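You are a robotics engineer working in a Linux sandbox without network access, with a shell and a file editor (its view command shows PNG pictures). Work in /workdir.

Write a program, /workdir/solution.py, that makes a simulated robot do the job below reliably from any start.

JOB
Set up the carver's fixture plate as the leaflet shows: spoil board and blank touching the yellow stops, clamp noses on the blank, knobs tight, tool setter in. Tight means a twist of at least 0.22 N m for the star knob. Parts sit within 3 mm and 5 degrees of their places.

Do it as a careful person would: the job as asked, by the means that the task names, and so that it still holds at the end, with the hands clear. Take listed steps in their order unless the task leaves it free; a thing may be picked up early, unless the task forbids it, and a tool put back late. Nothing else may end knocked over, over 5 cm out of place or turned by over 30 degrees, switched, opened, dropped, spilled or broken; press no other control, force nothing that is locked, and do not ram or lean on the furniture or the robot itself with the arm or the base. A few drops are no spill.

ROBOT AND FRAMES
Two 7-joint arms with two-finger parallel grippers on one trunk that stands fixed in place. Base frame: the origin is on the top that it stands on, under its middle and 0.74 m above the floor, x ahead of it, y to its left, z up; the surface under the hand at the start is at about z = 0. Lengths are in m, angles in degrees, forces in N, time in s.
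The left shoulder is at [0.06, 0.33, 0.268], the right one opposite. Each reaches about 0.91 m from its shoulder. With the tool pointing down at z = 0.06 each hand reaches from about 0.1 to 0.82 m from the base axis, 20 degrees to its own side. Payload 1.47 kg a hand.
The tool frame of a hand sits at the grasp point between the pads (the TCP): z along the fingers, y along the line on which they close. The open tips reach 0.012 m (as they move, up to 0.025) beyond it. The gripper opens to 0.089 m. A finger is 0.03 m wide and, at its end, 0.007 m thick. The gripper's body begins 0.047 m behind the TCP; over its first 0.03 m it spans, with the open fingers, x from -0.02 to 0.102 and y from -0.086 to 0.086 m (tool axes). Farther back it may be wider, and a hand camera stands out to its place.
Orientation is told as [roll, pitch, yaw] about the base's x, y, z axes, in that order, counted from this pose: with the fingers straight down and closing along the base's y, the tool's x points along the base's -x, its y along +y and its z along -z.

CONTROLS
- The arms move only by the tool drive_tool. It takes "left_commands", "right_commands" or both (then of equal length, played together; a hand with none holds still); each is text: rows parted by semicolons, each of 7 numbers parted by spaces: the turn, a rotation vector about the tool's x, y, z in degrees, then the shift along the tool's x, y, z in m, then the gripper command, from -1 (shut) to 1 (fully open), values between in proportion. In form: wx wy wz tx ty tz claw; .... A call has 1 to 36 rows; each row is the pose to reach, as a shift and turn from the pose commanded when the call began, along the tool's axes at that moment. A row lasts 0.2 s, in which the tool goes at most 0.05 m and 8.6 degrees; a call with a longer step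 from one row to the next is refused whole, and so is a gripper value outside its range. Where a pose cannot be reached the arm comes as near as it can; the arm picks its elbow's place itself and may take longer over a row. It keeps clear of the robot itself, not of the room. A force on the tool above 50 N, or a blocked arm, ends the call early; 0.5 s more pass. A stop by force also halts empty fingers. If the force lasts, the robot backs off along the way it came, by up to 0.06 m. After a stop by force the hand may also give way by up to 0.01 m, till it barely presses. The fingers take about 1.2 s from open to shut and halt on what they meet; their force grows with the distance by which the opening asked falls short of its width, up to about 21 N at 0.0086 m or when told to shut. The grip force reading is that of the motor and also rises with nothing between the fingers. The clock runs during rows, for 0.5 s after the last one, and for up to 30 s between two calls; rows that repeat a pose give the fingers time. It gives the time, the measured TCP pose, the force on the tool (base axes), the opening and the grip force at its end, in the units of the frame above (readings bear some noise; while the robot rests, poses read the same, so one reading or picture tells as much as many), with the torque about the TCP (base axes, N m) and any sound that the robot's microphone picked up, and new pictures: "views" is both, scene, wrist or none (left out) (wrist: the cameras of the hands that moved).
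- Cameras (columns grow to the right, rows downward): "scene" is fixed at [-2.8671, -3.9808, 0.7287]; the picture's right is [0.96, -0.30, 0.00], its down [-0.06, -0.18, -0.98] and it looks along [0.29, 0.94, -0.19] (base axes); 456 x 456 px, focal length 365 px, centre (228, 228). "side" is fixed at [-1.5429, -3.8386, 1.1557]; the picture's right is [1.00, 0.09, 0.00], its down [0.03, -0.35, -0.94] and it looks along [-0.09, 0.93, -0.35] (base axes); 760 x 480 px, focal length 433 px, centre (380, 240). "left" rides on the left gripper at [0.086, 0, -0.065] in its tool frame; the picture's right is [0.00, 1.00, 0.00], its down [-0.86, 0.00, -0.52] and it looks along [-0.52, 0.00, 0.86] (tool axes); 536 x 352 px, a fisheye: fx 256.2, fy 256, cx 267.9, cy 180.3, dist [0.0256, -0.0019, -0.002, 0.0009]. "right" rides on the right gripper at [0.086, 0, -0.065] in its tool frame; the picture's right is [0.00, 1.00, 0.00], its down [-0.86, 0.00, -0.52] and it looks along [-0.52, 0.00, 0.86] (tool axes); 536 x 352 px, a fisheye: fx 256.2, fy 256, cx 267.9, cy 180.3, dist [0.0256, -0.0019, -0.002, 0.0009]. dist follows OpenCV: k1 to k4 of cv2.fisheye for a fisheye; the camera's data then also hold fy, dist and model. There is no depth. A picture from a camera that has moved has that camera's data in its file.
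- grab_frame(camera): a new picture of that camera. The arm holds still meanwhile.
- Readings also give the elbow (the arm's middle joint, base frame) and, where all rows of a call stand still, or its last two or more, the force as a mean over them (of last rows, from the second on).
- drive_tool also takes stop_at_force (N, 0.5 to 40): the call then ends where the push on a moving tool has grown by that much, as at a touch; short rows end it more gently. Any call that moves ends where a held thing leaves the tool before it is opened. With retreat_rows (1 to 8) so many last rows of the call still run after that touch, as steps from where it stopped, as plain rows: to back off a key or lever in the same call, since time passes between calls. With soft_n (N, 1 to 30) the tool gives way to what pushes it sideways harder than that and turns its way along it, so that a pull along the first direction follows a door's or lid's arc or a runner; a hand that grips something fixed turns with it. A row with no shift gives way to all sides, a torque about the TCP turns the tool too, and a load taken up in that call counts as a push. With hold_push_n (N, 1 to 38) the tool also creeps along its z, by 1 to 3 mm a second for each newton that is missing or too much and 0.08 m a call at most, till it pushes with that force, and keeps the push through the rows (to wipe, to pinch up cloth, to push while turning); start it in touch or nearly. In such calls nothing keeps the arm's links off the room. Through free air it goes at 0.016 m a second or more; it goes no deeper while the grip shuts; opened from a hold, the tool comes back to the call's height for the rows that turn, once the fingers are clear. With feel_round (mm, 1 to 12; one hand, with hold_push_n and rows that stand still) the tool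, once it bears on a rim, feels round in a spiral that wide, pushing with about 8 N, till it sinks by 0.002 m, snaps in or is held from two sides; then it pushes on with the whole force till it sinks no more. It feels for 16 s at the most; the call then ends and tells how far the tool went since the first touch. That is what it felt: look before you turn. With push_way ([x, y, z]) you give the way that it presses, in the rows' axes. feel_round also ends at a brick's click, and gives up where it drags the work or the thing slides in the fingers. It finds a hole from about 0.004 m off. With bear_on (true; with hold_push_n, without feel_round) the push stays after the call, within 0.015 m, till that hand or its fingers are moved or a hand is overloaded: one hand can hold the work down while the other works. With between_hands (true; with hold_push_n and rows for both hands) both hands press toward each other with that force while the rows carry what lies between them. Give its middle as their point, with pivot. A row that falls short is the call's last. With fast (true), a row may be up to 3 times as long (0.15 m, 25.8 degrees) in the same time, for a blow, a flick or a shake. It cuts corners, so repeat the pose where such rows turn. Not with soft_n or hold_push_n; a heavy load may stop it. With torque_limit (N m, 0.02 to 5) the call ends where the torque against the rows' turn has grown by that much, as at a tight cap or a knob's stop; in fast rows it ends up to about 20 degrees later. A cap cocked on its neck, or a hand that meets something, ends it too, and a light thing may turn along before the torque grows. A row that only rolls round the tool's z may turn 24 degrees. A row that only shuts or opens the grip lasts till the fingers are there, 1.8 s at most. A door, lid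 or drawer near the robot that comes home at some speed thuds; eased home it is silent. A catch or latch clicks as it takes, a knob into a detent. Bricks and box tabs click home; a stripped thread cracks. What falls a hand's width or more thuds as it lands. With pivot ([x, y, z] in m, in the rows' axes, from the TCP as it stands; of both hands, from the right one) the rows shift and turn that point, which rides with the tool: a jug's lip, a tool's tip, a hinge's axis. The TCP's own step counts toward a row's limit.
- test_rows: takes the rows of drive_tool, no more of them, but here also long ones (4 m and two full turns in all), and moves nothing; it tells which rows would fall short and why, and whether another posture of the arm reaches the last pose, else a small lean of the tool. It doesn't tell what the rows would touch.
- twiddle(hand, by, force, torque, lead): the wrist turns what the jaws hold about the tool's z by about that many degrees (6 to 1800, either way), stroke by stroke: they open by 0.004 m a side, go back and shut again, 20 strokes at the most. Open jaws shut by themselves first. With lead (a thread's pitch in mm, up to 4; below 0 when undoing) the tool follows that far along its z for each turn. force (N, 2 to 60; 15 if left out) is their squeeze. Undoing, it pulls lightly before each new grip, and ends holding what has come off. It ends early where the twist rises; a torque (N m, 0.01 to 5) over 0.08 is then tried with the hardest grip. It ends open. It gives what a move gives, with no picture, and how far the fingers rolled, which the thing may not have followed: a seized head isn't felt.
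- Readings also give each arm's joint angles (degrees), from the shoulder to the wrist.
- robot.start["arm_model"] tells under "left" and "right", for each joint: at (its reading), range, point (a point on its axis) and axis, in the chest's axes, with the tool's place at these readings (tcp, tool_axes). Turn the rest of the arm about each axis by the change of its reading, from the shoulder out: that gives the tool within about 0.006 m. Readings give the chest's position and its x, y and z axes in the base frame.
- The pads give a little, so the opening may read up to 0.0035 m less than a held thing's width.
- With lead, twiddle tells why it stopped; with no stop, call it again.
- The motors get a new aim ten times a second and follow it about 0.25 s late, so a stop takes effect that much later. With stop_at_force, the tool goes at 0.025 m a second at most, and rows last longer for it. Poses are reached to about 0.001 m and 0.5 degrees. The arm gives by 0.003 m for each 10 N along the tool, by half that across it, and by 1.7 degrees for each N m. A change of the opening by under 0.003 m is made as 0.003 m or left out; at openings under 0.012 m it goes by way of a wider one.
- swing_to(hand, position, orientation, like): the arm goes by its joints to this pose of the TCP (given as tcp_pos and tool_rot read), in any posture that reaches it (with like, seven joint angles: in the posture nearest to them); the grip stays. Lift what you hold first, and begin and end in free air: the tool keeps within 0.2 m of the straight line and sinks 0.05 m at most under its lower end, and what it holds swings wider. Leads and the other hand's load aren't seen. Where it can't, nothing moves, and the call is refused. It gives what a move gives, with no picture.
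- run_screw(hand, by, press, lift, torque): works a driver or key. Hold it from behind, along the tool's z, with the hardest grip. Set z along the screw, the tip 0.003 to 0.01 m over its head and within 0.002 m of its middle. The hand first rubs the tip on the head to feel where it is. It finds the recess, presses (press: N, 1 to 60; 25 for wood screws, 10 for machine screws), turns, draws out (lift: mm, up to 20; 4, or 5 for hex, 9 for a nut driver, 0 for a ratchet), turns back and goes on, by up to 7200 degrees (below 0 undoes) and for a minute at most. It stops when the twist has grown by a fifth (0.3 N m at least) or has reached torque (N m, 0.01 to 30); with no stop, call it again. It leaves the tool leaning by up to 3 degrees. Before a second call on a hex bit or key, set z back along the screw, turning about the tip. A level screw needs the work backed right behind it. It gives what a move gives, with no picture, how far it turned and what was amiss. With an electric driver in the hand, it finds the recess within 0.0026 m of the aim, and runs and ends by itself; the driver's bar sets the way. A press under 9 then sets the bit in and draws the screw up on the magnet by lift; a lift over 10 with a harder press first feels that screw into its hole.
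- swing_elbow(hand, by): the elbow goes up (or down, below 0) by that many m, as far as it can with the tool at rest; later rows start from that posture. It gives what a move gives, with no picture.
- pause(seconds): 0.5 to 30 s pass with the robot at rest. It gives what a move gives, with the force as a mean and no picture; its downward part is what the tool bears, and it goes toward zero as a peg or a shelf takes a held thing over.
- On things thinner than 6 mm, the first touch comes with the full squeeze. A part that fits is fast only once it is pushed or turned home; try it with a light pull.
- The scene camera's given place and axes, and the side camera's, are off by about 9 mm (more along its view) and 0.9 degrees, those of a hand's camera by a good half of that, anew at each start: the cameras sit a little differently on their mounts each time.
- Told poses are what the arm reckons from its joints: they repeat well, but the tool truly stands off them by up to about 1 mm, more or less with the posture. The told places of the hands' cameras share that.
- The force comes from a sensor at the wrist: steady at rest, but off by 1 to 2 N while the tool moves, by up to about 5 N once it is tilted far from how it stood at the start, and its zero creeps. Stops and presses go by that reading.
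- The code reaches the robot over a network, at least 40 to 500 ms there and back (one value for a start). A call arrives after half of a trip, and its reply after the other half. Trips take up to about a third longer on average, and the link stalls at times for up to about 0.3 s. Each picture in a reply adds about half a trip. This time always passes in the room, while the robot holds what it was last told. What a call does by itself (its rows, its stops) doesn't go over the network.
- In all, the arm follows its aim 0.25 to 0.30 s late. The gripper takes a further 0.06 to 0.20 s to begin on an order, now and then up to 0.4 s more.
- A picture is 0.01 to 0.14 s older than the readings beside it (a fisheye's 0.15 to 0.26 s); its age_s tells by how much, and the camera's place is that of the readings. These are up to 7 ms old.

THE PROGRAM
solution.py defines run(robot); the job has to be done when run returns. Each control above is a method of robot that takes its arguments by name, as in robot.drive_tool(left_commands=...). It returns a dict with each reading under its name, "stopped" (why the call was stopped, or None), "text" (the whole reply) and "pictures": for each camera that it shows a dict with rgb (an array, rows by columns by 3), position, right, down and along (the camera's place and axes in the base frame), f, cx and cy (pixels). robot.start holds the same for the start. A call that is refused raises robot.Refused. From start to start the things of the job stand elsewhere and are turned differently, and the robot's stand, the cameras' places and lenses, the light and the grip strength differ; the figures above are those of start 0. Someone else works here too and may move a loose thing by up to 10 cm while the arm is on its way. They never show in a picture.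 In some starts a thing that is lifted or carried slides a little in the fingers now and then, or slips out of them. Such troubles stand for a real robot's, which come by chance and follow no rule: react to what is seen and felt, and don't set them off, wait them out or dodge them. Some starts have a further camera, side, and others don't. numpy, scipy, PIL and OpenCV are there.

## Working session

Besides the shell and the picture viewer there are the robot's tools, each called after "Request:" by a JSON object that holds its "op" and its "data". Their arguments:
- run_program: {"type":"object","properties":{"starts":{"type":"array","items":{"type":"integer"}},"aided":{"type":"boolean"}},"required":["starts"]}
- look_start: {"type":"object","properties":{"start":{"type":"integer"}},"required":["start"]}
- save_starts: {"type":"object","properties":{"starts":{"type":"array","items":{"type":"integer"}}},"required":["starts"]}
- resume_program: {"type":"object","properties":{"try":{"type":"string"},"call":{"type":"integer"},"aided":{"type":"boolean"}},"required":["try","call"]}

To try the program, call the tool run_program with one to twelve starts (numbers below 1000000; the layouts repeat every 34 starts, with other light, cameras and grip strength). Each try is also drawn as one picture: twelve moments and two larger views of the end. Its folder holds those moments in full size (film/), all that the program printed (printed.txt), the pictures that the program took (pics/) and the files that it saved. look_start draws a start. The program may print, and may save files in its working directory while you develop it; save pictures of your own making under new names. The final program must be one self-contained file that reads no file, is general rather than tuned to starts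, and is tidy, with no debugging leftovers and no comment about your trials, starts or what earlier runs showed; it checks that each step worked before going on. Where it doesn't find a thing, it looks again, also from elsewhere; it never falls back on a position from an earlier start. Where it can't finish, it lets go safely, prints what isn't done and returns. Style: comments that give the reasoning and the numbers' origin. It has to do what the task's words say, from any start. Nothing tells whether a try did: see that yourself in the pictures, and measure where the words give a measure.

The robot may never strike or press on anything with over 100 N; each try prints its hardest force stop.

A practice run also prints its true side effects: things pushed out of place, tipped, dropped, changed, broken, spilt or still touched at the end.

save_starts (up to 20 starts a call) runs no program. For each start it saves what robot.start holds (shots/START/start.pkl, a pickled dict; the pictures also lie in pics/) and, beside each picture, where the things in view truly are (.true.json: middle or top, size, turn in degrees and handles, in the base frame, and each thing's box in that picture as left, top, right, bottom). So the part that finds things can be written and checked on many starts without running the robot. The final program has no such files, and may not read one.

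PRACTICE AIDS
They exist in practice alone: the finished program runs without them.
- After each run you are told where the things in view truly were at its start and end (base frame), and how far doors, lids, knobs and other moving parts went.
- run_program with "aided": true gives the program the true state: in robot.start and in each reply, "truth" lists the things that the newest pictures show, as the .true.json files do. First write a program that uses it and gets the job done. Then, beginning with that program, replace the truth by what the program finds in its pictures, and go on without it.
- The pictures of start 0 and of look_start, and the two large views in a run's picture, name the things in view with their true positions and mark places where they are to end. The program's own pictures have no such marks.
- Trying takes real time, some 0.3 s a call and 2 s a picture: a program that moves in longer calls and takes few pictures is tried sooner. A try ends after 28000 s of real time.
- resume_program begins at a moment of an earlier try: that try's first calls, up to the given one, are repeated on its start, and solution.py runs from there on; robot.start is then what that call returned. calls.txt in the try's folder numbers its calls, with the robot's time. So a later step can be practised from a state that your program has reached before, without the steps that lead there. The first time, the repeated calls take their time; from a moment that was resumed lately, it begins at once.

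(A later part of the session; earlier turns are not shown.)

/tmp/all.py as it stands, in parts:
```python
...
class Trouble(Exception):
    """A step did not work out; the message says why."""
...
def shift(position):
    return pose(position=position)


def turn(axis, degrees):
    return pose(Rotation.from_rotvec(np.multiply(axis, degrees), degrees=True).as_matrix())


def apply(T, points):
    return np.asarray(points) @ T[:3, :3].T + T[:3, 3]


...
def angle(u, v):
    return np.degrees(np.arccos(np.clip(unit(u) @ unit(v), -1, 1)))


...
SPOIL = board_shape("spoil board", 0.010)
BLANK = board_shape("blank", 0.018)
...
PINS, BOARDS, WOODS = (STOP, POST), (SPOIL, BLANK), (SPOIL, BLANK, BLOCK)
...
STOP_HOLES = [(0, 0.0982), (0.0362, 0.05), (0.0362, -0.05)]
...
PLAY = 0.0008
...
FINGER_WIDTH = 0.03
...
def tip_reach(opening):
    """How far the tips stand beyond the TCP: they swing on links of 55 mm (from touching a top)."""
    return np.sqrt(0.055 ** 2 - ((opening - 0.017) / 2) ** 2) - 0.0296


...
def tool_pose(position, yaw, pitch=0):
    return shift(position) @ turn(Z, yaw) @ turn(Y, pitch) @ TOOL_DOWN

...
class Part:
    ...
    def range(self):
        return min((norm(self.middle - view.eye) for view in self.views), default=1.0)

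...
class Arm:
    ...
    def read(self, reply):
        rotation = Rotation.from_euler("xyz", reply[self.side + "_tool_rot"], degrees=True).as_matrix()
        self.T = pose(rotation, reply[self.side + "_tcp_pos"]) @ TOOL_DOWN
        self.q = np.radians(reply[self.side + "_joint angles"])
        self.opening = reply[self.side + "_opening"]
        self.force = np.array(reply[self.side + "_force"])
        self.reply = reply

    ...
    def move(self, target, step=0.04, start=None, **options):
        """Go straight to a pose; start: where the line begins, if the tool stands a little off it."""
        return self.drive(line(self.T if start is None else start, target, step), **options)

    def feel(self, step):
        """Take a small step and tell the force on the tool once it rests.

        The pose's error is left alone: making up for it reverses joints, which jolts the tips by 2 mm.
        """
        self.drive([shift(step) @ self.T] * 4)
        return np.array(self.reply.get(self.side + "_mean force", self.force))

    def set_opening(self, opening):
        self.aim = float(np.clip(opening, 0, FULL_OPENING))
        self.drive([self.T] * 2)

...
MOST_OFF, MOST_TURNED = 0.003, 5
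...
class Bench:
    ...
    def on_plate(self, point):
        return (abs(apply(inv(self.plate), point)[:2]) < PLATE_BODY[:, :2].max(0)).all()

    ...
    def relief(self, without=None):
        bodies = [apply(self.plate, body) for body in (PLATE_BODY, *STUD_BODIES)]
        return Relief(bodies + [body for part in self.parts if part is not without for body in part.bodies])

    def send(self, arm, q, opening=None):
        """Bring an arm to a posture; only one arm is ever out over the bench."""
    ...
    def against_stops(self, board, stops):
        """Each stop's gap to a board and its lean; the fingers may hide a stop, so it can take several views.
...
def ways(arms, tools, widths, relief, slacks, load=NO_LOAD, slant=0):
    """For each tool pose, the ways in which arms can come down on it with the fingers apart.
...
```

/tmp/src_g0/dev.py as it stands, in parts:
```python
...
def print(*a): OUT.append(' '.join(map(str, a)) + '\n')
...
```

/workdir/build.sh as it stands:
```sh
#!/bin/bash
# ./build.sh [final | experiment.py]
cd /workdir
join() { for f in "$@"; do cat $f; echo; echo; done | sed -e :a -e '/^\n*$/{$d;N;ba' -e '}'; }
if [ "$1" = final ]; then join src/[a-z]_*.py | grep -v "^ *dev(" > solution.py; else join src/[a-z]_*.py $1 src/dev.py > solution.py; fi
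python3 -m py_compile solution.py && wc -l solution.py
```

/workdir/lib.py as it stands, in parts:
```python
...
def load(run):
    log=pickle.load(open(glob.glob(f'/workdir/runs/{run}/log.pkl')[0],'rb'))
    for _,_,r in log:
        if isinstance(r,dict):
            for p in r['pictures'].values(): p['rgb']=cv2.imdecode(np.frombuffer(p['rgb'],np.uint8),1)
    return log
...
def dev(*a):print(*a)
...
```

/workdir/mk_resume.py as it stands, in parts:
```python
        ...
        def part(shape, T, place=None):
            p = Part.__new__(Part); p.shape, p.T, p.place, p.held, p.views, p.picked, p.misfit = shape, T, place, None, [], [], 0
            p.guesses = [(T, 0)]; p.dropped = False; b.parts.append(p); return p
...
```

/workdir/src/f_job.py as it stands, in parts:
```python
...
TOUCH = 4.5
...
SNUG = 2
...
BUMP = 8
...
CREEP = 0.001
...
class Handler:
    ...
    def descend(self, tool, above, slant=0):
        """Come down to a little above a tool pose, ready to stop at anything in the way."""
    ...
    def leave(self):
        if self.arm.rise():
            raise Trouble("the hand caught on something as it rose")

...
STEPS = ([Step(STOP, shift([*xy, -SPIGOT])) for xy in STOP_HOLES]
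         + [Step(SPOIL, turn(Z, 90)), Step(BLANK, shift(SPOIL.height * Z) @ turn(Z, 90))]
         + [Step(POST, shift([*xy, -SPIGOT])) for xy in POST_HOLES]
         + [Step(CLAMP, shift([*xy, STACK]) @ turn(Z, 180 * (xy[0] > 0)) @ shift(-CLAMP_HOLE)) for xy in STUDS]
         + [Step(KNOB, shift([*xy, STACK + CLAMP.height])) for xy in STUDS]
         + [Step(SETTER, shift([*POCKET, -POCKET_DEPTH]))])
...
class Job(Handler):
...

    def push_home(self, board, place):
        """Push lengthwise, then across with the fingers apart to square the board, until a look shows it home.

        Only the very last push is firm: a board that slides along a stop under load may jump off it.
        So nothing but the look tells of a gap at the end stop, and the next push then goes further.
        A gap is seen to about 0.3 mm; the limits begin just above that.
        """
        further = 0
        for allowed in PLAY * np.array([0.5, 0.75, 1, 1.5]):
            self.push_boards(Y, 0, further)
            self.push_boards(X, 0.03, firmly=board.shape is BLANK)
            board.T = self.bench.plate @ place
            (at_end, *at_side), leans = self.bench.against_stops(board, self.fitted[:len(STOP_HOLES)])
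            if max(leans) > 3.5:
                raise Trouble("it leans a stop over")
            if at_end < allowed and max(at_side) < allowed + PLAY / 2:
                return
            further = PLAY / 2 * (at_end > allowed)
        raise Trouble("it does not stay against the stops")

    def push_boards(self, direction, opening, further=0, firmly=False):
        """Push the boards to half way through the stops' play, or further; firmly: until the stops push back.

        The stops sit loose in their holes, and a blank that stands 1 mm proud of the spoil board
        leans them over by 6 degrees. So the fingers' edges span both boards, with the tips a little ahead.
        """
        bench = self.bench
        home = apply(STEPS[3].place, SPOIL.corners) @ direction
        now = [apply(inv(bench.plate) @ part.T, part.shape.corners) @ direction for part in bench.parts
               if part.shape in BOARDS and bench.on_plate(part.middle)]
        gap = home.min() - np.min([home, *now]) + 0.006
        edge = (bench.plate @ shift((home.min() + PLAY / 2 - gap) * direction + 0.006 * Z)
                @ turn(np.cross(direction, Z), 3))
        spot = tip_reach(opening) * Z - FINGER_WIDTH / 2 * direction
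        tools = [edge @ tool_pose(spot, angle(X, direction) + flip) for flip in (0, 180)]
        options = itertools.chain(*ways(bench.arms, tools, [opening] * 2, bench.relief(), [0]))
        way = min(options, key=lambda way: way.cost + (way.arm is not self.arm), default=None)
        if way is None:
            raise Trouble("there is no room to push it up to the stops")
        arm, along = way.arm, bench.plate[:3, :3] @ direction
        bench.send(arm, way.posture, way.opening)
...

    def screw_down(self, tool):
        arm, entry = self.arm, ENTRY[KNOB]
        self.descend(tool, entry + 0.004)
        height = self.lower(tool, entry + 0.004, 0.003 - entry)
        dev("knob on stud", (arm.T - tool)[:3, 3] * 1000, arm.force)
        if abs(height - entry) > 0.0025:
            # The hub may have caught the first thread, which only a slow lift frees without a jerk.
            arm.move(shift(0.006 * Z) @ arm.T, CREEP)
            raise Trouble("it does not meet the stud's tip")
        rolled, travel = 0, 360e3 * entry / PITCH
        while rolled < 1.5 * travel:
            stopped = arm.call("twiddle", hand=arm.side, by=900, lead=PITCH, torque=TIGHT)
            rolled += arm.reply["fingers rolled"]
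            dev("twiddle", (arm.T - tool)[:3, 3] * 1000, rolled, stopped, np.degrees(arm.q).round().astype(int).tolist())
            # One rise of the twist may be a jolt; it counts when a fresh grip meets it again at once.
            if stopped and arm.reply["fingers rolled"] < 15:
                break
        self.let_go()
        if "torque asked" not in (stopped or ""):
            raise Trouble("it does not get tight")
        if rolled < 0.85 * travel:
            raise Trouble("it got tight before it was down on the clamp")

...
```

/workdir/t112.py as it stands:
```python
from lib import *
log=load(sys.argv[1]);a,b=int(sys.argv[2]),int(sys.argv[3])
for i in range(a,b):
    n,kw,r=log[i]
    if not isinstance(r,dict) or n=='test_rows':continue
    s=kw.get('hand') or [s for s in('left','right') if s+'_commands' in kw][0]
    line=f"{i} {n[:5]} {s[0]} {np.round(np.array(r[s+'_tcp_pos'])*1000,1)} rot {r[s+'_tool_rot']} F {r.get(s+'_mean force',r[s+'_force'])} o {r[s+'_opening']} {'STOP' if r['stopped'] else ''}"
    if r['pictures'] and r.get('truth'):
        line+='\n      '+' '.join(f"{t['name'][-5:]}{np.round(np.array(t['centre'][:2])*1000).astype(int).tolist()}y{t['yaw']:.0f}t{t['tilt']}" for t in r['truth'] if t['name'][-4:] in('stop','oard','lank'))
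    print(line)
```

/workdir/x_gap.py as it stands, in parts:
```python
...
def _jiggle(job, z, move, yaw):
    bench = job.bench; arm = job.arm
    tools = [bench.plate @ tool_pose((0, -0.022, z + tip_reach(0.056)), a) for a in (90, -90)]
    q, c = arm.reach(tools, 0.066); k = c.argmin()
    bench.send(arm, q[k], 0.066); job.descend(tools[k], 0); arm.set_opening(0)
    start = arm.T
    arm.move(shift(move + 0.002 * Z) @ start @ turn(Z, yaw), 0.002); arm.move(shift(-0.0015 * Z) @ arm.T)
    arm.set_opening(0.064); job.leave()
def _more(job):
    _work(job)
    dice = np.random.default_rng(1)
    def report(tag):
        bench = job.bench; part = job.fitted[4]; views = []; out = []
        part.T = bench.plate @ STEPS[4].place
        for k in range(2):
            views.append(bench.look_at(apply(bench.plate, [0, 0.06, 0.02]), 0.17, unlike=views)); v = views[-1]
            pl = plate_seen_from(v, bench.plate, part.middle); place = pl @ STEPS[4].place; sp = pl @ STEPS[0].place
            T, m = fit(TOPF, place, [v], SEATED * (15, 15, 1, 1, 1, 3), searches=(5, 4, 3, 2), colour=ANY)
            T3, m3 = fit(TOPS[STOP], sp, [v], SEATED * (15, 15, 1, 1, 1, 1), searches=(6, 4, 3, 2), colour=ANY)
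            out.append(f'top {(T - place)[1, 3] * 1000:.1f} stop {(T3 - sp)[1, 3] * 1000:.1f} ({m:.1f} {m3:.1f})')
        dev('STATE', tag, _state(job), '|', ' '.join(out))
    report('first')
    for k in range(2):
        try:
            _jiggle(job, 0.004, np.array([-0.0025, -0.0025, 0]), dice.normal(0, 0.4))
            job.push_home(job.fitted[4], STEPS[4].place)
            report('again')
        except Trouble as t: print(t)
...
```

```bash
cd /workdir && export OMP_NUM_THREADS=1 && python3 - <<'E'
import re
s=open('src/f_job.py').read()
a=s.index('    def push_home(self'); b=s.index('    def screw_down(self')
new='''    def push_home(self, board, place):
        """Push lengthwise, then across with the fingers apart to square the board, until a look shows it home.

        Only the very last push is firm: a board that slides along a stop under load may jump off it.
        So nothing but the look tells of a gap at the end stop, and the next push then goes further.
        A gap is seen to about 0.3 mm and the limits begin just above that; a lean may be a degree more than it seems.
        """
        further = 0
        for again, allowed in enumerate(PLAY * np.array([0.5, 0.75, 1, 1.5])):
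            if again:
                self.ease_back(board)
            self.push_boards(Y, 0, further)
            self.push_boards(X, 0.03, firmly=board.shape is BLANK)
            board.T = self.bench.plate @ place
            (at_end, *at_side), leans = self.bench.against_stops(board, self.fitted[:len(STOP_HOLES)])
            # The spoil board gets pushed once more, along with the blank.
            allowed += PLAY / 2 * (board.shape is SPOIL)
            if at_end < allowed and max(at_side) < allowed + PLAY / 2 and max(leans) < MOST_TURNED - 2:
                return
            further = PLAY / 2 * (at_end > allowed)
        raise Trouble("it does not stay against the stops, or leans one over")

    def come_down(self, tools, opening):
        """Bring the fingers down beside the boards in the handiest of some tool poses; returns that one."""
        bench = self.bench
        options = itertools.chain(*ways(bench.arms, tools, [opening] * len(tools), bench.relief(), [0]))
        way = min(options, key=lambda way: way.cost + (way.arm is not self.arm), default=None)
        if way is None:
            raise Trouble("there is no room for the fingers beside it")
        bench.send(way.arm, way.posture, way.opening)
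        self.descend(way.tool, 0)
        return way.tool

    def ease_back(self, board):
        """Grip the boards by their long sides, which sets them flush, and take them a little back off the stops.

        A stop that they still pinched would be dragged over by the next push, and stay so.
        """
        plate, width = self.bench.plate, np.ptp(board.shape.corners[:, 1])
        # 22 mm off the middle, the fingers come down between the studs and the stops.
        self.come_down([plate @ tool_pose((0, y, 0.004 + tip_reach(width)), yaw)
                        for y in (-0.022, 0.022) for yaw in (90, -90)], width + 0.008)
        arm, back = self.arm, -0.0025 * plate[:3, :3] @ (X + Y)
        arm.set_opening(0)
        arm.move(shift(back + 0.002 * Z) @ arm.T, 2 * CREEP, stop_at_force=2 * BUMP)
        arm.move(shift(-0.0015 * Z) @ arm.T)
        arm.set_opening(width + 0.008)
        board.T = shift(back) @ board.T
        self.leave()

    def push_boards(self, direction, opening, further=0, firmly=False):
        """Push the boards to half way through the stops' play, or further; firmly: until the stops push back.

        The stops sit loose in their holes, and a blank that stands 1 mm proud of the spoil board
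        leans them over by 6 degrees. So the fingers' edges span both boards, with the tips a little ahead.
        """
        bench = self.bench
        home = apply(STEPS[3].place, SPOIL.corners) @ direction
        now = [apply(inv(bench.plate) @ part.T, part.shape.corners) @ direction for part in bench.parts
               if part.shape in BOARDS and bench.on_plate(part.middle)]
        gap = home.min() - np.min([home, *now]) + 0.006
        edge = (bench.plate @ shift((home.min() + PLAY / 2 - gap) * direction + 0.006 * Z)
                @ turn(np.cross(direction, Z), 3))
        spot = tip_reach(opening) * Z - FINGER_WIDTH / 2 * direction
        start = self.come_down([edge @ tool_pose(spot, angle(X, direction) + flip) for flip in (0, 180)], opening)
        arm, along = self.arm, bench.plate[:3, :3] @ direction
        idle = arm.feel(0 * along)

        def short():
            return gap + further + (start - arm.T)[:3, 3] @ along

        arm.move(shift(short() * along) @ arm.T, CREEP, stop_at_force=TOUCH)
        # A stop by force comes late, at some 10 N, so the rest is felt in small steps.
        met = False
        for _ in range(15):
            if not met and (firmly or short() > 0):
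                met = (idle - arm.feel(0.3 * CREEP * along)) @ along > SNUG
        home = short() < 2 * PLAY and (met or not firmly)
        dev("push", direction, short() * 1000, gap * 1000, met)
        arm.move(shift(-0.006 * along) @ arm.T)
        self.leave()
        if not home:
            raise Trouble("it does not meet the stops")

'''
open('src/f_job.py','w').write(s[:a]+new+s[b:])
x=open('x_gap.py').read()
x=x.replace("_jiggle(job, 0.004, np.array([-0.0025, -0.0025, 0]), dice.normal(0, 0.4))","job.ease_back(job.fitted[4])")
x+='''
_ph = Job.push_home
def _twice(job, board, place):
    _ph(job, board, place)
    if board.shape is SPOIL:
        job.ease_back(board); dev('eased spoil'); _ph(job, board, place)
Job.push_home = _twice
'''
open('x_gap2.py','w').write(x)
E
python3 -c "
from lib import *
print(np.ptp(SPOIL.corners,axis=0))"; ./build.sh x_gap2.py
```

```text
[0.18  0.056 0.01 ]
2662 solution.py
```

Request:
{"op": "run_program", "data": {"starts": [526,712,709,714], "aided": true}}

```text
start 526: the program ran to its end; ended at 550 s after 314 calls; force stops 0; side effects: none; picture: runs/069_start526/film.png
truly, at the start (base frame, m): yellow stop middle [0.154, 0.052, 0.018], turned 21.0 degrees; red heel post middle [0.222, 0.154, 0.021], turned 1.0 degrees; blue strap clamp middle [0.331, -0.365, 0.005], turned -38.0 degrees; yellow stop middle [0.576, 0.262, 0.018], turned -117.0 degrees; red heel post middle [0.275, 0.291, 0.021], turned -72.0 degrees; blue strap clamp middle [0.54, -0.506, 0.005], turned -31.0 degrees; yellow stop middle [0.49, 0.296, 0.018], turned 54.0 degrees; red heel post middle [0.329, 0.078, 0.011], turned -180.0 degrees; blue strap clamp middle [0.447, -0.296, 0.005], turned 9.0 degrees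; spoil board middle [0.158, 0.168, 0.005], turned -93.0 degrees; thick carving blank middle [0.351, 0.232, 0.009], turned -88.0 degrees; green tool setter middle [0.187, -0.338, 0.016], turned -106.0 degrees; star knob middle [0.467, -0.124, 0.012], turned 64.0 degrees; star knob middle [0.342, -0.469, 0.012], turned 118.0 degrees; star knob middle [0.385, -0.553, 0.012], turned 39.0 degrees; drilled post block middle [0.453, 0.173, 0.01], turned -90.0 degrees
truly, at the end (base frame, m): yellow stop middle [0.37, -0.152, 0.023], turned -34.0 degrees; red heel post middle [0.222, 0.154, 0.021], turned 1.0 degrees; blue strap clamp middle [0.331, -0.365, 0.005], turned -38.0 degrees; yellow stop middle [0.333, -0.003, 0.023], turned 148.0 degrees; red heel post middle [0.275, 0.291, 0.021], turned -72.0 degrees; blue strap clamp middle [0.54, -0.506, 0.005], turned -31.0 degrees; yellow stop middle [0.37, -0.052, 0.023], turned -34.0 degrees; red heel post middle [0.329, 0.078, 0.011], turned -180.0 degrees; blue strap clamp middle [0.447, -0.296, 0.005], turned 9.0 degrees; spoil board middle [0.334, -0.102, 0.023], turned 90.0 degrees; thick carving blank middle [0.334, -0.102, 0.037], turned -90.0 degrees; green tool setter middle [0.187, -0.338, 0.016], turned -106.0 degrees; star knob middle [0.467, -0.124, 0.012], turned 64.0 degrees; star knob middle [0.342, -0.469, 0.012], turned 118.0 degrees; star knob middle [0.385, -0.553, 0.012], turned 39.0 degrees
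The fixture is set up.
calls 315 cpu 18

start 712: the program ran to its end; ended at 667 s after 379 calls; force stops 1, the hardest at 50 N; side effects: none; picture: runs/069_start712/film.png
truly, at the start (base frame, m): yellow stop middle [0.229, 0.55, 0.018], turned 9.0 degrees; red heel post middle [0.532, 0.613, 0.021], turned 158.0 degrees; blue strap clamp middle [0.224, -0.289, 0.005], turned -14.0 degrees; yellow stop middle [0.178, 0.544, 0.018], turned 7.0 degrees; red heel post middle [0.48, 0.365, 0.011], turned -2.0 degrees; blue strap clamp middle [0.099, -0.102, 0.005], turned -61.0 degrees; yellow stop middle [0.569, 0.538, 0.018], turned -57.0 degrees; red heel post middle [0.177, 0.329, 0.011], turned -100.0 degrees; blue strap clamp middle [0.412, -0.023, 0.005], turned 9.0 degrees; spoil board middle [0.185, 0.464, 0.005], turned -179.0 degrees; thick carving blank middle [0.333, 0.463, 0.009], turned -95.0 degrees; green tool setter middle [0.252, -0.092, 0.016], turned -50.0 degrees; star knob middle [0.097, 0.191, 0.012], turned 43.0 degrees; star knob middle [0.179, 0.092, 0.012], turned 74.0 degrees; star knob middle [0.317, -0.115, 0.012], turned 75.0 degrees; leaflet middle [0.622, 0.168, 0.133], turned -90.0 degrees
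truly, at the end (base frame, m): yellow stop middle [0.37, 0.248, 0.023], turned -96.0 degrees; red heel post middle [0.532, 0.613, 0.021], turned 158.0 degrees; blue strap clamp middle [0.224, -0.289, 0.005], turned -14.0 degrees; yellow stop middle [0.37, 0.148, 0.023], turned -101.0 degrees; red heel post middle [0.48, 0.365, 0.011], turned -2.0 degrees; blue strap clamp middle [0.099, -0.102, 0.005], turned -61.0 degrees; yellow stop middle [0.333, 0.297, 0.023], turned -100.0 degrees; red heel post middle [0.177, 0.329, 0.011], turned -100.0 degrees; blue strap clamp middle [0.412, -0.023, 0.005], turned 9.0 degrees; spoil board middle [0.334, 0.198, 0.023], turned -90.0 degrees; thick carving blank middle [0.334, 0.198, 0.037], turned 90.0 degrees; green tool setter middle [0.252, -0.092, 0.016], turned -50.0 degrees; star knob middle [0.097, 0.191, 0.012], turned 43.0 degrees; star knob middle [0.179, 0.092, 0.012], turned 74.0 degrees; star knob middle [0.317, -0.115, 0.012], turned 75.0 degrees
The fixture is set up.
calls 380 cpu 19

start 709: the program ran to its end; ended at 579 s after 301 calls; force stops 0; side effects: none; picture: runs/069_start709/film.png
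truly, at the start (base frame, m): yellow stop middle [0.559, 0.237, 0.018], turned -150.0 degrees; red heel post middle [0.442, 0.331, 0.021], turned 4.0 degrees; blue strap clamp middle [0.24, -0.579, 0.005], turned 127.0 degrees; yellow stop middle [0.451, -0.017, 0.018], turned 37.0 degrees; red heel post middle [0.514, 0.335, 0.021], turned 173.0 degrees; blue strap clamp middle [0.464, -0.39, 0.005], turned -158.0 degrees; yellow stop middle [0.473, 0.294, 0.018], turned -4.0 degrees; red heel post middle [0.475, 0.032, 0.021], turned -171.0 degrees; blue strap clamp middle [0.273, -0.399, 0.005], turned 164.0 degrees; spoil board middle [0.151, 0.177, 0.005], turned 100.0 degrees; thick carving blank middle [0.338, 0.201, 0.009], turned -87.0 degrees; green tool setter middle [0.198, -0.311, 0.016], turned 173.0 degrees; star knob middle [0.147, -0.201, 0.012], turned -122.0 degrees; star knob middle [0.386, -0.341, 0.012], turned 17.0 degrees; star knob middle [0.257, -0.293, 0.012], turned 134.0 degrees; drilled post block middle [0.453, 0.173, 0.01], turned -90.0 degrees
truly, at the end (base frame, m): yellow stop middle [0.333, -0.003, 0.023], turned 125.0 degrees; red heel post middle [0.442, 0.331, 0.021], turned 4.0 degrees; blue strap clamp middle [0.24, -0.579, 0.005], turned 127.0 degrees; yellow stop middle [0.37, -0.152, 0.023], turned 13.0 degrees; red heel post middle [0.514, 0.335, 0.021], turned 173.0 degrees; blue strap clamp middle [0.464, -0.39, 0.005], turned -158.0 degrees; yellow stop middle [0.37, -0.052, 0.023], turned -79.0 degrees; red heel post middle [0.475, 0.032, 0.021], turned -171.0 degrees; blue strap clamp middle [0.273, -0.399, 0.005], turned 164.0 degrees; spoil board middle [0.334, -0.101, 0.023], turned 90.0 degrees; thick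 carving blank middle [0.334, -0.101, 0.037], turned -90.0 degrees; green tool setter middle [0.198, -0.311, 0.016], turned 173.0 degrees; star knob middle [0.147, -0.201, 0.012], turned -122.0 degrees; star knob middle [0.386, -0.341, 0.012], turned 17.0 degrees; star knob middle [0.257, -0.293, 0.012], turned 134.0 degrees
spoil board: the fingers did not close on it.
The fixture is set up.
calls 302 cpu 19

start 714: the program ran to its end; ended at 569 s after 309 calls; force stops 0; side effects: none; picture: runs/069_start714/film.png
truly, at the start (base frame, m): yellow stop middle [0.533, 0.228, 0.008], turned -79.0 degrees; red heel post middle [0.614, 0.264, 0.021], turned 148.0 degrees; blue strap clamp middle [0.474, -0.451, 0.005], turned -41.0 degrees; yellow stop middle [0.325, 0.307, 0.018], turned 171.0 degrees; red heel post middle [0.186, -0.003, 0.011], turned 91.0 degrees; blue strap clamp middle [0.34, -0.363, 0.005], turned 128.0 degrees; yellow stop middle [0.629, 0.112, 0.018], turned 94.0 degrees; red heel post middle [0.445, 0.329, 0.021], turned 36.0 degrees; blue strap clamp middle [0.16, -0.243, 0.005], turned 8.0 degrees; spoil board middle [0.095, 0.149, 0.005], turned 168.0 degrees; thick carving blank middle [0.346, 0.154, 0.009], turned -84.0 degrees; green tool setter middle [0.168, -0.48, 0.016], turned 41.0 degrees; star knob middle [0.363, -0.462, 0.012], turned 110.0 degrees; star knob middle [0.417, -0.549, 0.012], turned 112.0 degrees; star knob middle [0.175, -0.375, 0.012], turned -22.0 degrees; leaflet middle [0.581, -0.148, 0.133], turned -91.0 degrees
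truly, at the end (base frame, m): yellow stop middle [0.37, -0.152, 0.023], turned -109.0 degrees; red heel post middle [0.614, 0.264, 0.021], turned 148.0 degrees; blue strap clamp middle [0.474, -0.451, 0.005], turned -41.0 degrees; yellow stop middle [0.37, -0.052, 0.023], turned 101.0 degrees; red heel post middle [0.186, -0.003, 0.011], turned 91.0 degrees; blue strap clamp middle [0.34, -0.363, 0.005], turned 128.0 degrees; yellow stop middle [0.333, -0.003, 0.023], turned -33.0 degrees; red heel post middle [0.445, 0.329, 0.021], turned 36.0 degrees; blue strap clamp middle [0.16, -0.243, 0.005], turned 8.0 degrees; spoil board middle [0.334, -0.101, 0.023], turned -90.0 degrees; thick carving blank middle [0.334, -0.101, 0.037], turned -90.0 degrees; green tool setter middle [0.168, -0.48, 0.016], turned 41.0 degrees; star knob middle [0.363, -0.462, 0.012], turned 110.0 degrees; star knob middle [0.417, -0.549, 0.012], turned 112.0 degrees; star knob middle [0.175, -0.375, 0.012], turned -22.0 degrees
The fixture is set up.
calls 310 cpu 23
```

```bash
cd /workdir; for d in runs/069_*; do echo $d; grep "stops\|STATE\|blank:\|board:\|Trace\|eased" $d/dev.txt | cut -c1-170; done
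```

```text
runs/069_start526
[141]    stops 1 3 [-0.09  0.59  0.08 -0.79  0.36 -1.67]
[150] eased spoil
[169]    stops 1 3 [-0.12  0.25  0.62 -1.32 -0.85 -1.01]
[210]    stops 1 3 [ 0.79 -0.24 -0.1  -0.91  5.54  0.96]
[241]    stops 1 3 [-0.2  -0.12 -0.09 -1.48  1.52  1.35]
[247] STATE first blank=(1,1) board=(1,1) y0=(1,0) y1=(1,1) y2=(1,1) | top 0.8 stop 0.0 (0.2 1.0) top 0.3 stop 0.7 (0.1 0.1)
[275]    stops 1 3 [ 0.19  0.05  0.13 -1.6   1.49  0.24]
[279] STATE again blank=(1,0) board=(1,0) y0=(1,0) y1=(1,1) y2=(1,0) | top 0.2 stop 0.0 (0.2 1.0) top -0.2 stop 0.6 (0.1 0.1)
[309]    stops 1 3 [-0.    0.05  0.1  -1.87  1.48  0.46]
[313] STATE again blank=(1,0) board=(1,0) y0=(1,0) y1=(1,1) y2=(1,0) | top 0.1 stop 0.0 (0.2 1.0) top -0.1 stop 0.5 (0.1 0.0)
runs/069_start709
spoil board: the fingers did not close on it.
[156]    stops 1 3 [ 0.25  0.04  0.05 -0.99 -0.92 -0.3 ]
[165] eased spoil
[184]    stops 1 3 [-0.22 -0.16 -0.05 -1.43 -1.47 -0.47]
[227]    stops 1 3 [-0.26  0.01  0.44 -1.28  0.48  0.29]
[233] STATE first blank=(1,1) board=(1,1) y0=(1,0) y1=(1,1) y2=(1,0) | top 0.9 stop 0.0 (0.2 1.0) top 0.3 stop 0.6 (0.1 0.1)
[264]    stops 1 3 [-0.19 -0.05  0.28 -1.2   0.71  0.63]
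[268] STATE again blank=(1,1) board=(1,1) y0=(1,0) y1=(1,1) y2=(1,1) | top 0.6 stop 0.0 (0.2 1.0) top 0.3 stop 0.6 (0.1 0.1)
[296]    stops 1 3 [-0.19 -0.12  0.11 -0.83  0.91  0.94]
[300] STATE again blank=(1,1) board=(1,1) y0=(1,0) y1=(1,0) y2=(1,1) | top 0.8 stop 0.0 (0.2 1.0) top 0.4 stop 0.6 (0.2 0.1)
runs/069_start712
[127]    stops 1 3 [-0.14  0.21 -0.26 -0.9  -0.79 -1.26]
[136] eased spoil
[157]    stops 2 3 [ 0.7  -0.89 -1.32 -1.04 -0.9  -0.92]
[201]    stops 1 3 [ 0.34  0.12  0.5  -1.08  1.54  0.09]
[207] STATE first blank=(1,0) board=(1,0) y0=(1,0) y1=(1,1) y2=(1,1) | top 0.2 stop 0.5 (0.1 0.1) top -0.8 stop 0.4 (0.2 0.1)
[237]    stops 1 3 [ 0.57  0.12  0.28 -0.96  0.98 -0.12]
[274]    stops 1 3 [-0.18  0.14  0.18 -1.14  1.09 -0.08]
[278] STATE again blank=(1,1) board=(1,1) y0=(1,0) y1=(1,0) y2=(1,1) | top 0.7 stop 0.5 (0.1 0.1) top -0.4 stop 0.2 (0.2 0.1)
[310]    stops 1 3 [ 0.82  0.17  0.3  -1.02  1.1   0.18]
[341]    stops 1 3 [ 0.23  0.17 -0.91  0.06  6.9   7.97]
[374]    stops 1 3 [ 0.25  0.17  0.08  0.27  1.31 -0.12]
[378] STATE again blank=(1,0) board=(1,0) y0=(1,0) y1=(1,1) y2=(1,0) | top 0.2 stop 0.2 (0.1 0.1) top -0.8 stop 0.1 (0.2 0.1)
runs/069_start714
[165]    stops 1 3 [ 0.09 -0.1   0.25 -1.24 -1.56  0.47]
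[174] eased spoil
[192]    stops 1 3 [ 0.33  0.08  0.52 -0.96 -0.89  0.58]
[238]    stops 1 3 [-0.36  0.21  0.26 -1.54  0.49  1.13]
[244] STATE first blank=(1,1) board=(1,1) y0=(1,0) y1=(1,0) y2=(1,1) | top 0.9 stop 0.0 (0.2 1.0) top 0.3 stop 0.6 (0.2 0.0)
[271]    stops 1 3 [-0.13  0.08  0.07 -0.44 -0.25  1.  ]
[275] STATE again blank=(1,1) board=(1,1) y0=(1,0) y1=(1,0) y2=(1,1) | top 0.7 stop 0.0 (0.2 1.0) top 0.3 stop 0.6 (0.2 0.1)
[304]    stops 1 3 [-0.34 -0.   -0.   -0.92  0.39  0.71]
[308] STATE again blank=(1,1) board=(1,1) y0=(1,0) y1=(1,0) y2=(1,0) | top 0.8 stop 0.0 (0.2 1.0) top 0.4 stop 0.5 (0.2 0.0)
```

```bash
cd /workdir && export OMP_NUM_THREADS=1 && python3 - <<'E'
from lib import *
log=load('069_start712')
for i,(n,kw,r) in enumerate(log):
    if isinstance(r,dict) and r.get('stopped') and n!='twiddle': print(i,n,{k:v for k,v in kw.items() if 'commands' not in k},r['stopped'][:150])
E
grep "push\|stops\|eased" runs/069_start712/dev.txt | cut -c1-110
```

```text
46 drive_tool {'views': 'none', 'stop_at_force': 4.5} stopped in row 19 (left hand): the force on the tool changed by as much as was asked; the commanded pose now lies on the row's line, as far along as t
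66 drive_tool {'views': 'none', 'stop_at_force': 4.5} stopped in row 19 (left hand): the force on the tool changed by as much as was asked; the commanded pose now lies on the row's line, as far along as t
86 drive_tool {'views': 'none', 'stop_at_force': 4.5} stopped in row 18 (left hand): the force on the tool changed by as much as was asked; the commanded pose now lies on the row's line, as far along as t
107 drive_tool {'views': 'none', 'stop_at_force': 4.5} stopped in row 9 (left hand): the force on the tool changed by as much as was asked; the commanded pose now lies on the row's line, as far along as th
175 drive_tool {'views': 'none', 'stop_at_force': 4.5} stopped in row 9 (left hand): the force on the tool changed by as much as was asked; the commanded pose now lies on the row's line, as far along as th
338 drive_tool {'views': 'none'} stopped in row 4 (left hand): the force on the tool passed its limit at 50 N (the readings are from after the stop); the commanded pose is now the mea
[116] push [0. 1. 0.] -0.88 8.84 False
[124] push [1. 0. 0.] -0.3652 8.98 False
[127]    stops 1 3 [-0.14  0.21 -0.26 -0.9  -0.79 -1.26]
[136] eased spoil
[142] push [0. 1. 0.] -0.3758 8.03 False
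[152] push [1. 0. 0.] -0.77 7.85 False
[157]    stops 2 3 [ 0.7  -0.89 -1.32 -1.04 -0.9  -0.92]
[185] push [0. 1. 0.] -0.78 9.29 False
[198] push [1. 0. 0.] -0.97 9.01 True
[201]    stops 1 3 [ 0.34  0.12  0.5  -1.08  1.54  0.09]
[222] push [0. 1. 0.] -0.0758 8.5 False
[234] push [1. 0. 0.] -0.97 6.0 True
[237]    stops 1 3 [ 0.57  0.12  0.28 -0.96  0.98 -0.12]
[257] push [0. 1. 0.] -0.78 8.5 False
[271] push [1. 0. 0.] -1.07 6.0 True
[274]    stops 1 3 [-0.18  0.14  0.18 -1.14  1.09 -0.08]
[293] push [0. 1. 0.] -0.0758 8.5 False
[307] push [1. 0. 0.] -1.07 6.0 True
[310]    stops 1 3 [ 0.82  0.17  0.3  -1.02  1.1   0.18]
[326] push [0. 1. 0.] -0.4758 8.5 False
[338] push [1. 0. 0.] -0.77 6.0 True
[341]    stops 1 3 [ 0.23  0.17 -0.91  0.06  6.9   7.97]
[358] push [0. 1. 0.] -0.1758 8.5 False
[371] push [1. 0. 0.] -0.97 6.0 True
[374]    stops 1 3 [ 0.25  0.17  0.08  0.27  1.31 -0.12]
```

```bash
cd /workdir && export OMP_NUM_THREADS=1 && python3 t112.py 069_start712 327 342 | cut -c1-160; python3 - <<'E'
from lib import *
log=load('069_start712')
for i in (334,335,336,337,338,339):
    n,kw,r=log[i]; print(i,[v for k,v in kw.items() if 'commands' in k][0][:75], r['left_joint angles'])
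print(log[338][2]['text'][:900])
E
python3 t112.py 069_start526 196 211 | cut -c1-160
```

```text
327 drive l [332.7  87.6  47.2] rot [0.4, -3.0, 89.7] F [0.2, -0.3, -0.1] o 0.0 
328 drive l [331.9  87.  131.2] rot [0.1, -2.8, 89.7] F [0.1, -0.1, -0.1] o 0.0 
329 swing l [283.3 198.3 130.4] rot [-0.1, 3.2, 179.8] F [0.2, -0.4, -0.3] o 0.0 
330 drive l [283.4 198.2 130.6] rot [-0.1, 3.2, 179.8] F [0.13, -0.35, -0.13] o 0.03 
332 drive l [282.3 198.3  47.8] rot [-0.1, 2.7, -179.7] F [0.2, 0.1, -0.4] o 0.03 
333 drive l [282.3 198.3  47.9] rot [0.0, 2.7, -179.7] F [0.09, -0.24, -0.01] o 0.03 
334 drive l [289.4 198.3  48.7] rot [0.0, 2.7, -179.7] F [-0.2, -0.6, -0.4] o 0.03 
335 drive l [289.4 198.3  48.5] rot [0.0, 2.7, -179.7] F [-0.02, -0.43, -0.03] o 0.03 
336 drive l [289.4 198.3  48.5] rot [0.0, 2.7, -179.7] F [0.13, -0.41, -0.07] o 0.03 
337 drive l [289.8 197.9  48.3] rot [0.0, 2.7, -179.7] F [-0.89, -0.28, 0.0] o 0.03 
338 drive l [289.9 198.7  48.6] rot [0.0, 2.7, -179.7] F [-2.93, -0.24, 1.66] o 0.03 STOP
339 drive l [283.4 198.1  48.7] rot [0.0, 2.8, -179.7] F [0.1, -0.3, 0.0] o 0.03 
340 drive l [283.  198.4 130.3] rot [0.1, 2.8, -179.7] F [0.2, -0.3, -0.3] o 0.03 
341 drive l [283.1 198.4 130. ] rot [0.0, 2.7, -179.7] F [0.14, -0.41, -0.12] o 0.03 
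       stop[370, 249]y-88t6  stop[370, 147]y-101t7  stop[333, 297]y-100t0 board[334, 198]y-90t0 blank[334, 198]y91t0
334 -0.00000 0.00000 -0.00000 0.00098 0.00001 0.00005 -0.32584; -0.00000 0.0000 [29.7, -19.1, 0.8, 172.0, -2.7, 24.8, 33.2]
335 -0.00000 0.00000 -0.00000 0.00030 0.00000 0.00001 -0.32584; -0.00000 0.0000 [29.7, -19.0, 0.8, 172.0, -2.8, 24.7, 33.3]
336 -0.00000 0.00000 -0.00000 0.00030 0.00000 0.00001 -0.32584; -0.00000 0.0000 [29.7, -19.0, 0.8, 172.0, -2.8, 24.7, 33.3]
337 -0.00000 0.00000 -0.00000 0.00030 0.00000 0.00001 -0.32584; -0.00000 0.0000 [29.7, -18.8, 0.8, 171.9, -2.8, 24.6, 33.3]
338 -0.00000 0.00000 -0.00000 0.00030 0.00000 0.00001 -0.32584; -0.00000 0.0000 [29.6, -19.0, 0.6, 172.0, -2.7, 24.7, 33.0]
339 -0.00000 0.00000 -0.00000 -0.00599 -0.00003 -0.00028 -0.32584 [30.0, -20.3, 1.3, 173.0, -2.5, 24.9, 33.8]
time_s: 599.9
left_tcp_pos: [0.2899, 0.1987, 0.0486]
left_tool_rot: [0.0, 2.7, -179.7]
left_force: [-0.3, -0.5, -0.1]
left_mean force: [-2.93, -0.24, 1.66]
left_wrist_torque: [0.03, 0.04, 0.0]
left_opening: 0.03
left_gripper_force: 0.1
left_joint angles: [29.6, -19.0, 0.6, 172.0, -2.7, 24.7, 33.0]
left_elbow: [0.0201, 0.3521, 0.5621]
right_tcp_pos: [0.2574, -0.3299, 0.6416]
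right_tool_rot: [0.1, 15.0, 180.0]
right_force: [-0.2, -0.5, -0.7]
right_mean force: [-0.22, -0.53, -0.71]
right_wrist_torque: [0.07, -0.05, 0.04]
right_opening: 0.0889
right_gripper_force: 0.0
right_joint angles: [0.2, -29.9, 0.0, 69.9, -0.2, 125.1, 0.2]
right_elbow: [-0.0411, -0.3299, 0.5481]
left joints allow a turn about the tool's z of: [250.0, -170.0]
chest position: [0.0002, -0.0001, 0.2681]
chest axes: [[1.0, 0.0, 0.0], [0.0, 1.0, 0.0], [0.0, 0.0, 1.0]]
head pan, tilt: [13.4, 62.8]
stops so far: 1, the hardest
196 drive r [ 333.8 -213.8   47.5] rot [0.2, 2.9, -89.8] F [-0.3, 0.6, 0.0] o 0.0 
197 drive r [ 333.4 -213.9  130.5] rot [0.3, 2.8, -89.8] F [-0.6, 0.4, 0.1] o 0.0 
198 swing r [ 279.9 -101.8  130.9] rot [0.1, 2.9, 180.0] F [-0.5, 0.3, 0.4] o 0.0 
199 drive r [ 280.  -101.8  130.9] rot [0.1, 2.9, 180.0] F [-0.49, 0.31, 0.36] o 0.03 
201 drive r [ 280.3 -102.2   48.3] rot [0.1, 2.8, -180.0] F [-0.4, 0.5, 0.2] o 0.03 
202 drive r [ 280.3 -102.2   48.5] rot [0.1, 2.8, 180.0] F [-0.51, 0.5, 0.1] o 0.03 
203 drive r [ 289.7 -102.1   48.2] rot [0.1, 2.7, 180.0] F [-1.7, 0.5, 0.8] o 0.03 
204 drive r [ 289.7 -102.1   48.2] rot [0.1, 2.8, -180.0] F [-1.23, 0.45, 0.38] o 0.03 
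205 drive r [ 289.7 -102.1   48.2] rot [0.1, 2.8, -180.0] F [-1.22, 0.42, 0.32] o 0.03 
206 drive r [ 289.7 -102.1   48.2] rot [0.1, 2.8, -180.0] F [-1.2, 0.43, 0.31] o 0.03 
207 drive r [ 289.9 -101.9   48.1] rot [0.1, 2.7, -180.0] F [-3.44, -0.09, 1.28] o 0.03 
208 drive r [ 284.8 -102.3   48.1] rot [0.1, 2.9, -180.0] F [-0.2, 0.5, 0.2] o 0.03 
209 drive r [ 283.7 -102.2  131.4] rot [0.0, 3.0, 180.0] F [-0.1, 0.6, 0.0] o 0.03 
210 drive r [ 283.9 -102.1  131.1] rot [0.0, 3.0, 180.0] F [-0.14, 0.46, 0.09] o 0.03 
       stop[370, -152]y-35t0  stop[333, -3]y146t0  stop[370, -51]y-34t5 board[334, -101]y90t0 blank[334, -102]y-90t0
```

```bash
cd /workdir && ./build.sh final && awk 'length>120{print FILENAME": "FNR}' solution.py; grep -n "dev(\|truth\|pickle\|open(" solution.py; cp solution.py /tmp/final_g.py; rm -rf /tmp/src_g; cp -r src /tmp/src_g; diff /tmp/final_f.py solution.py | grep -c '^[<>]'
```

```text
2541 solution.py
99
```

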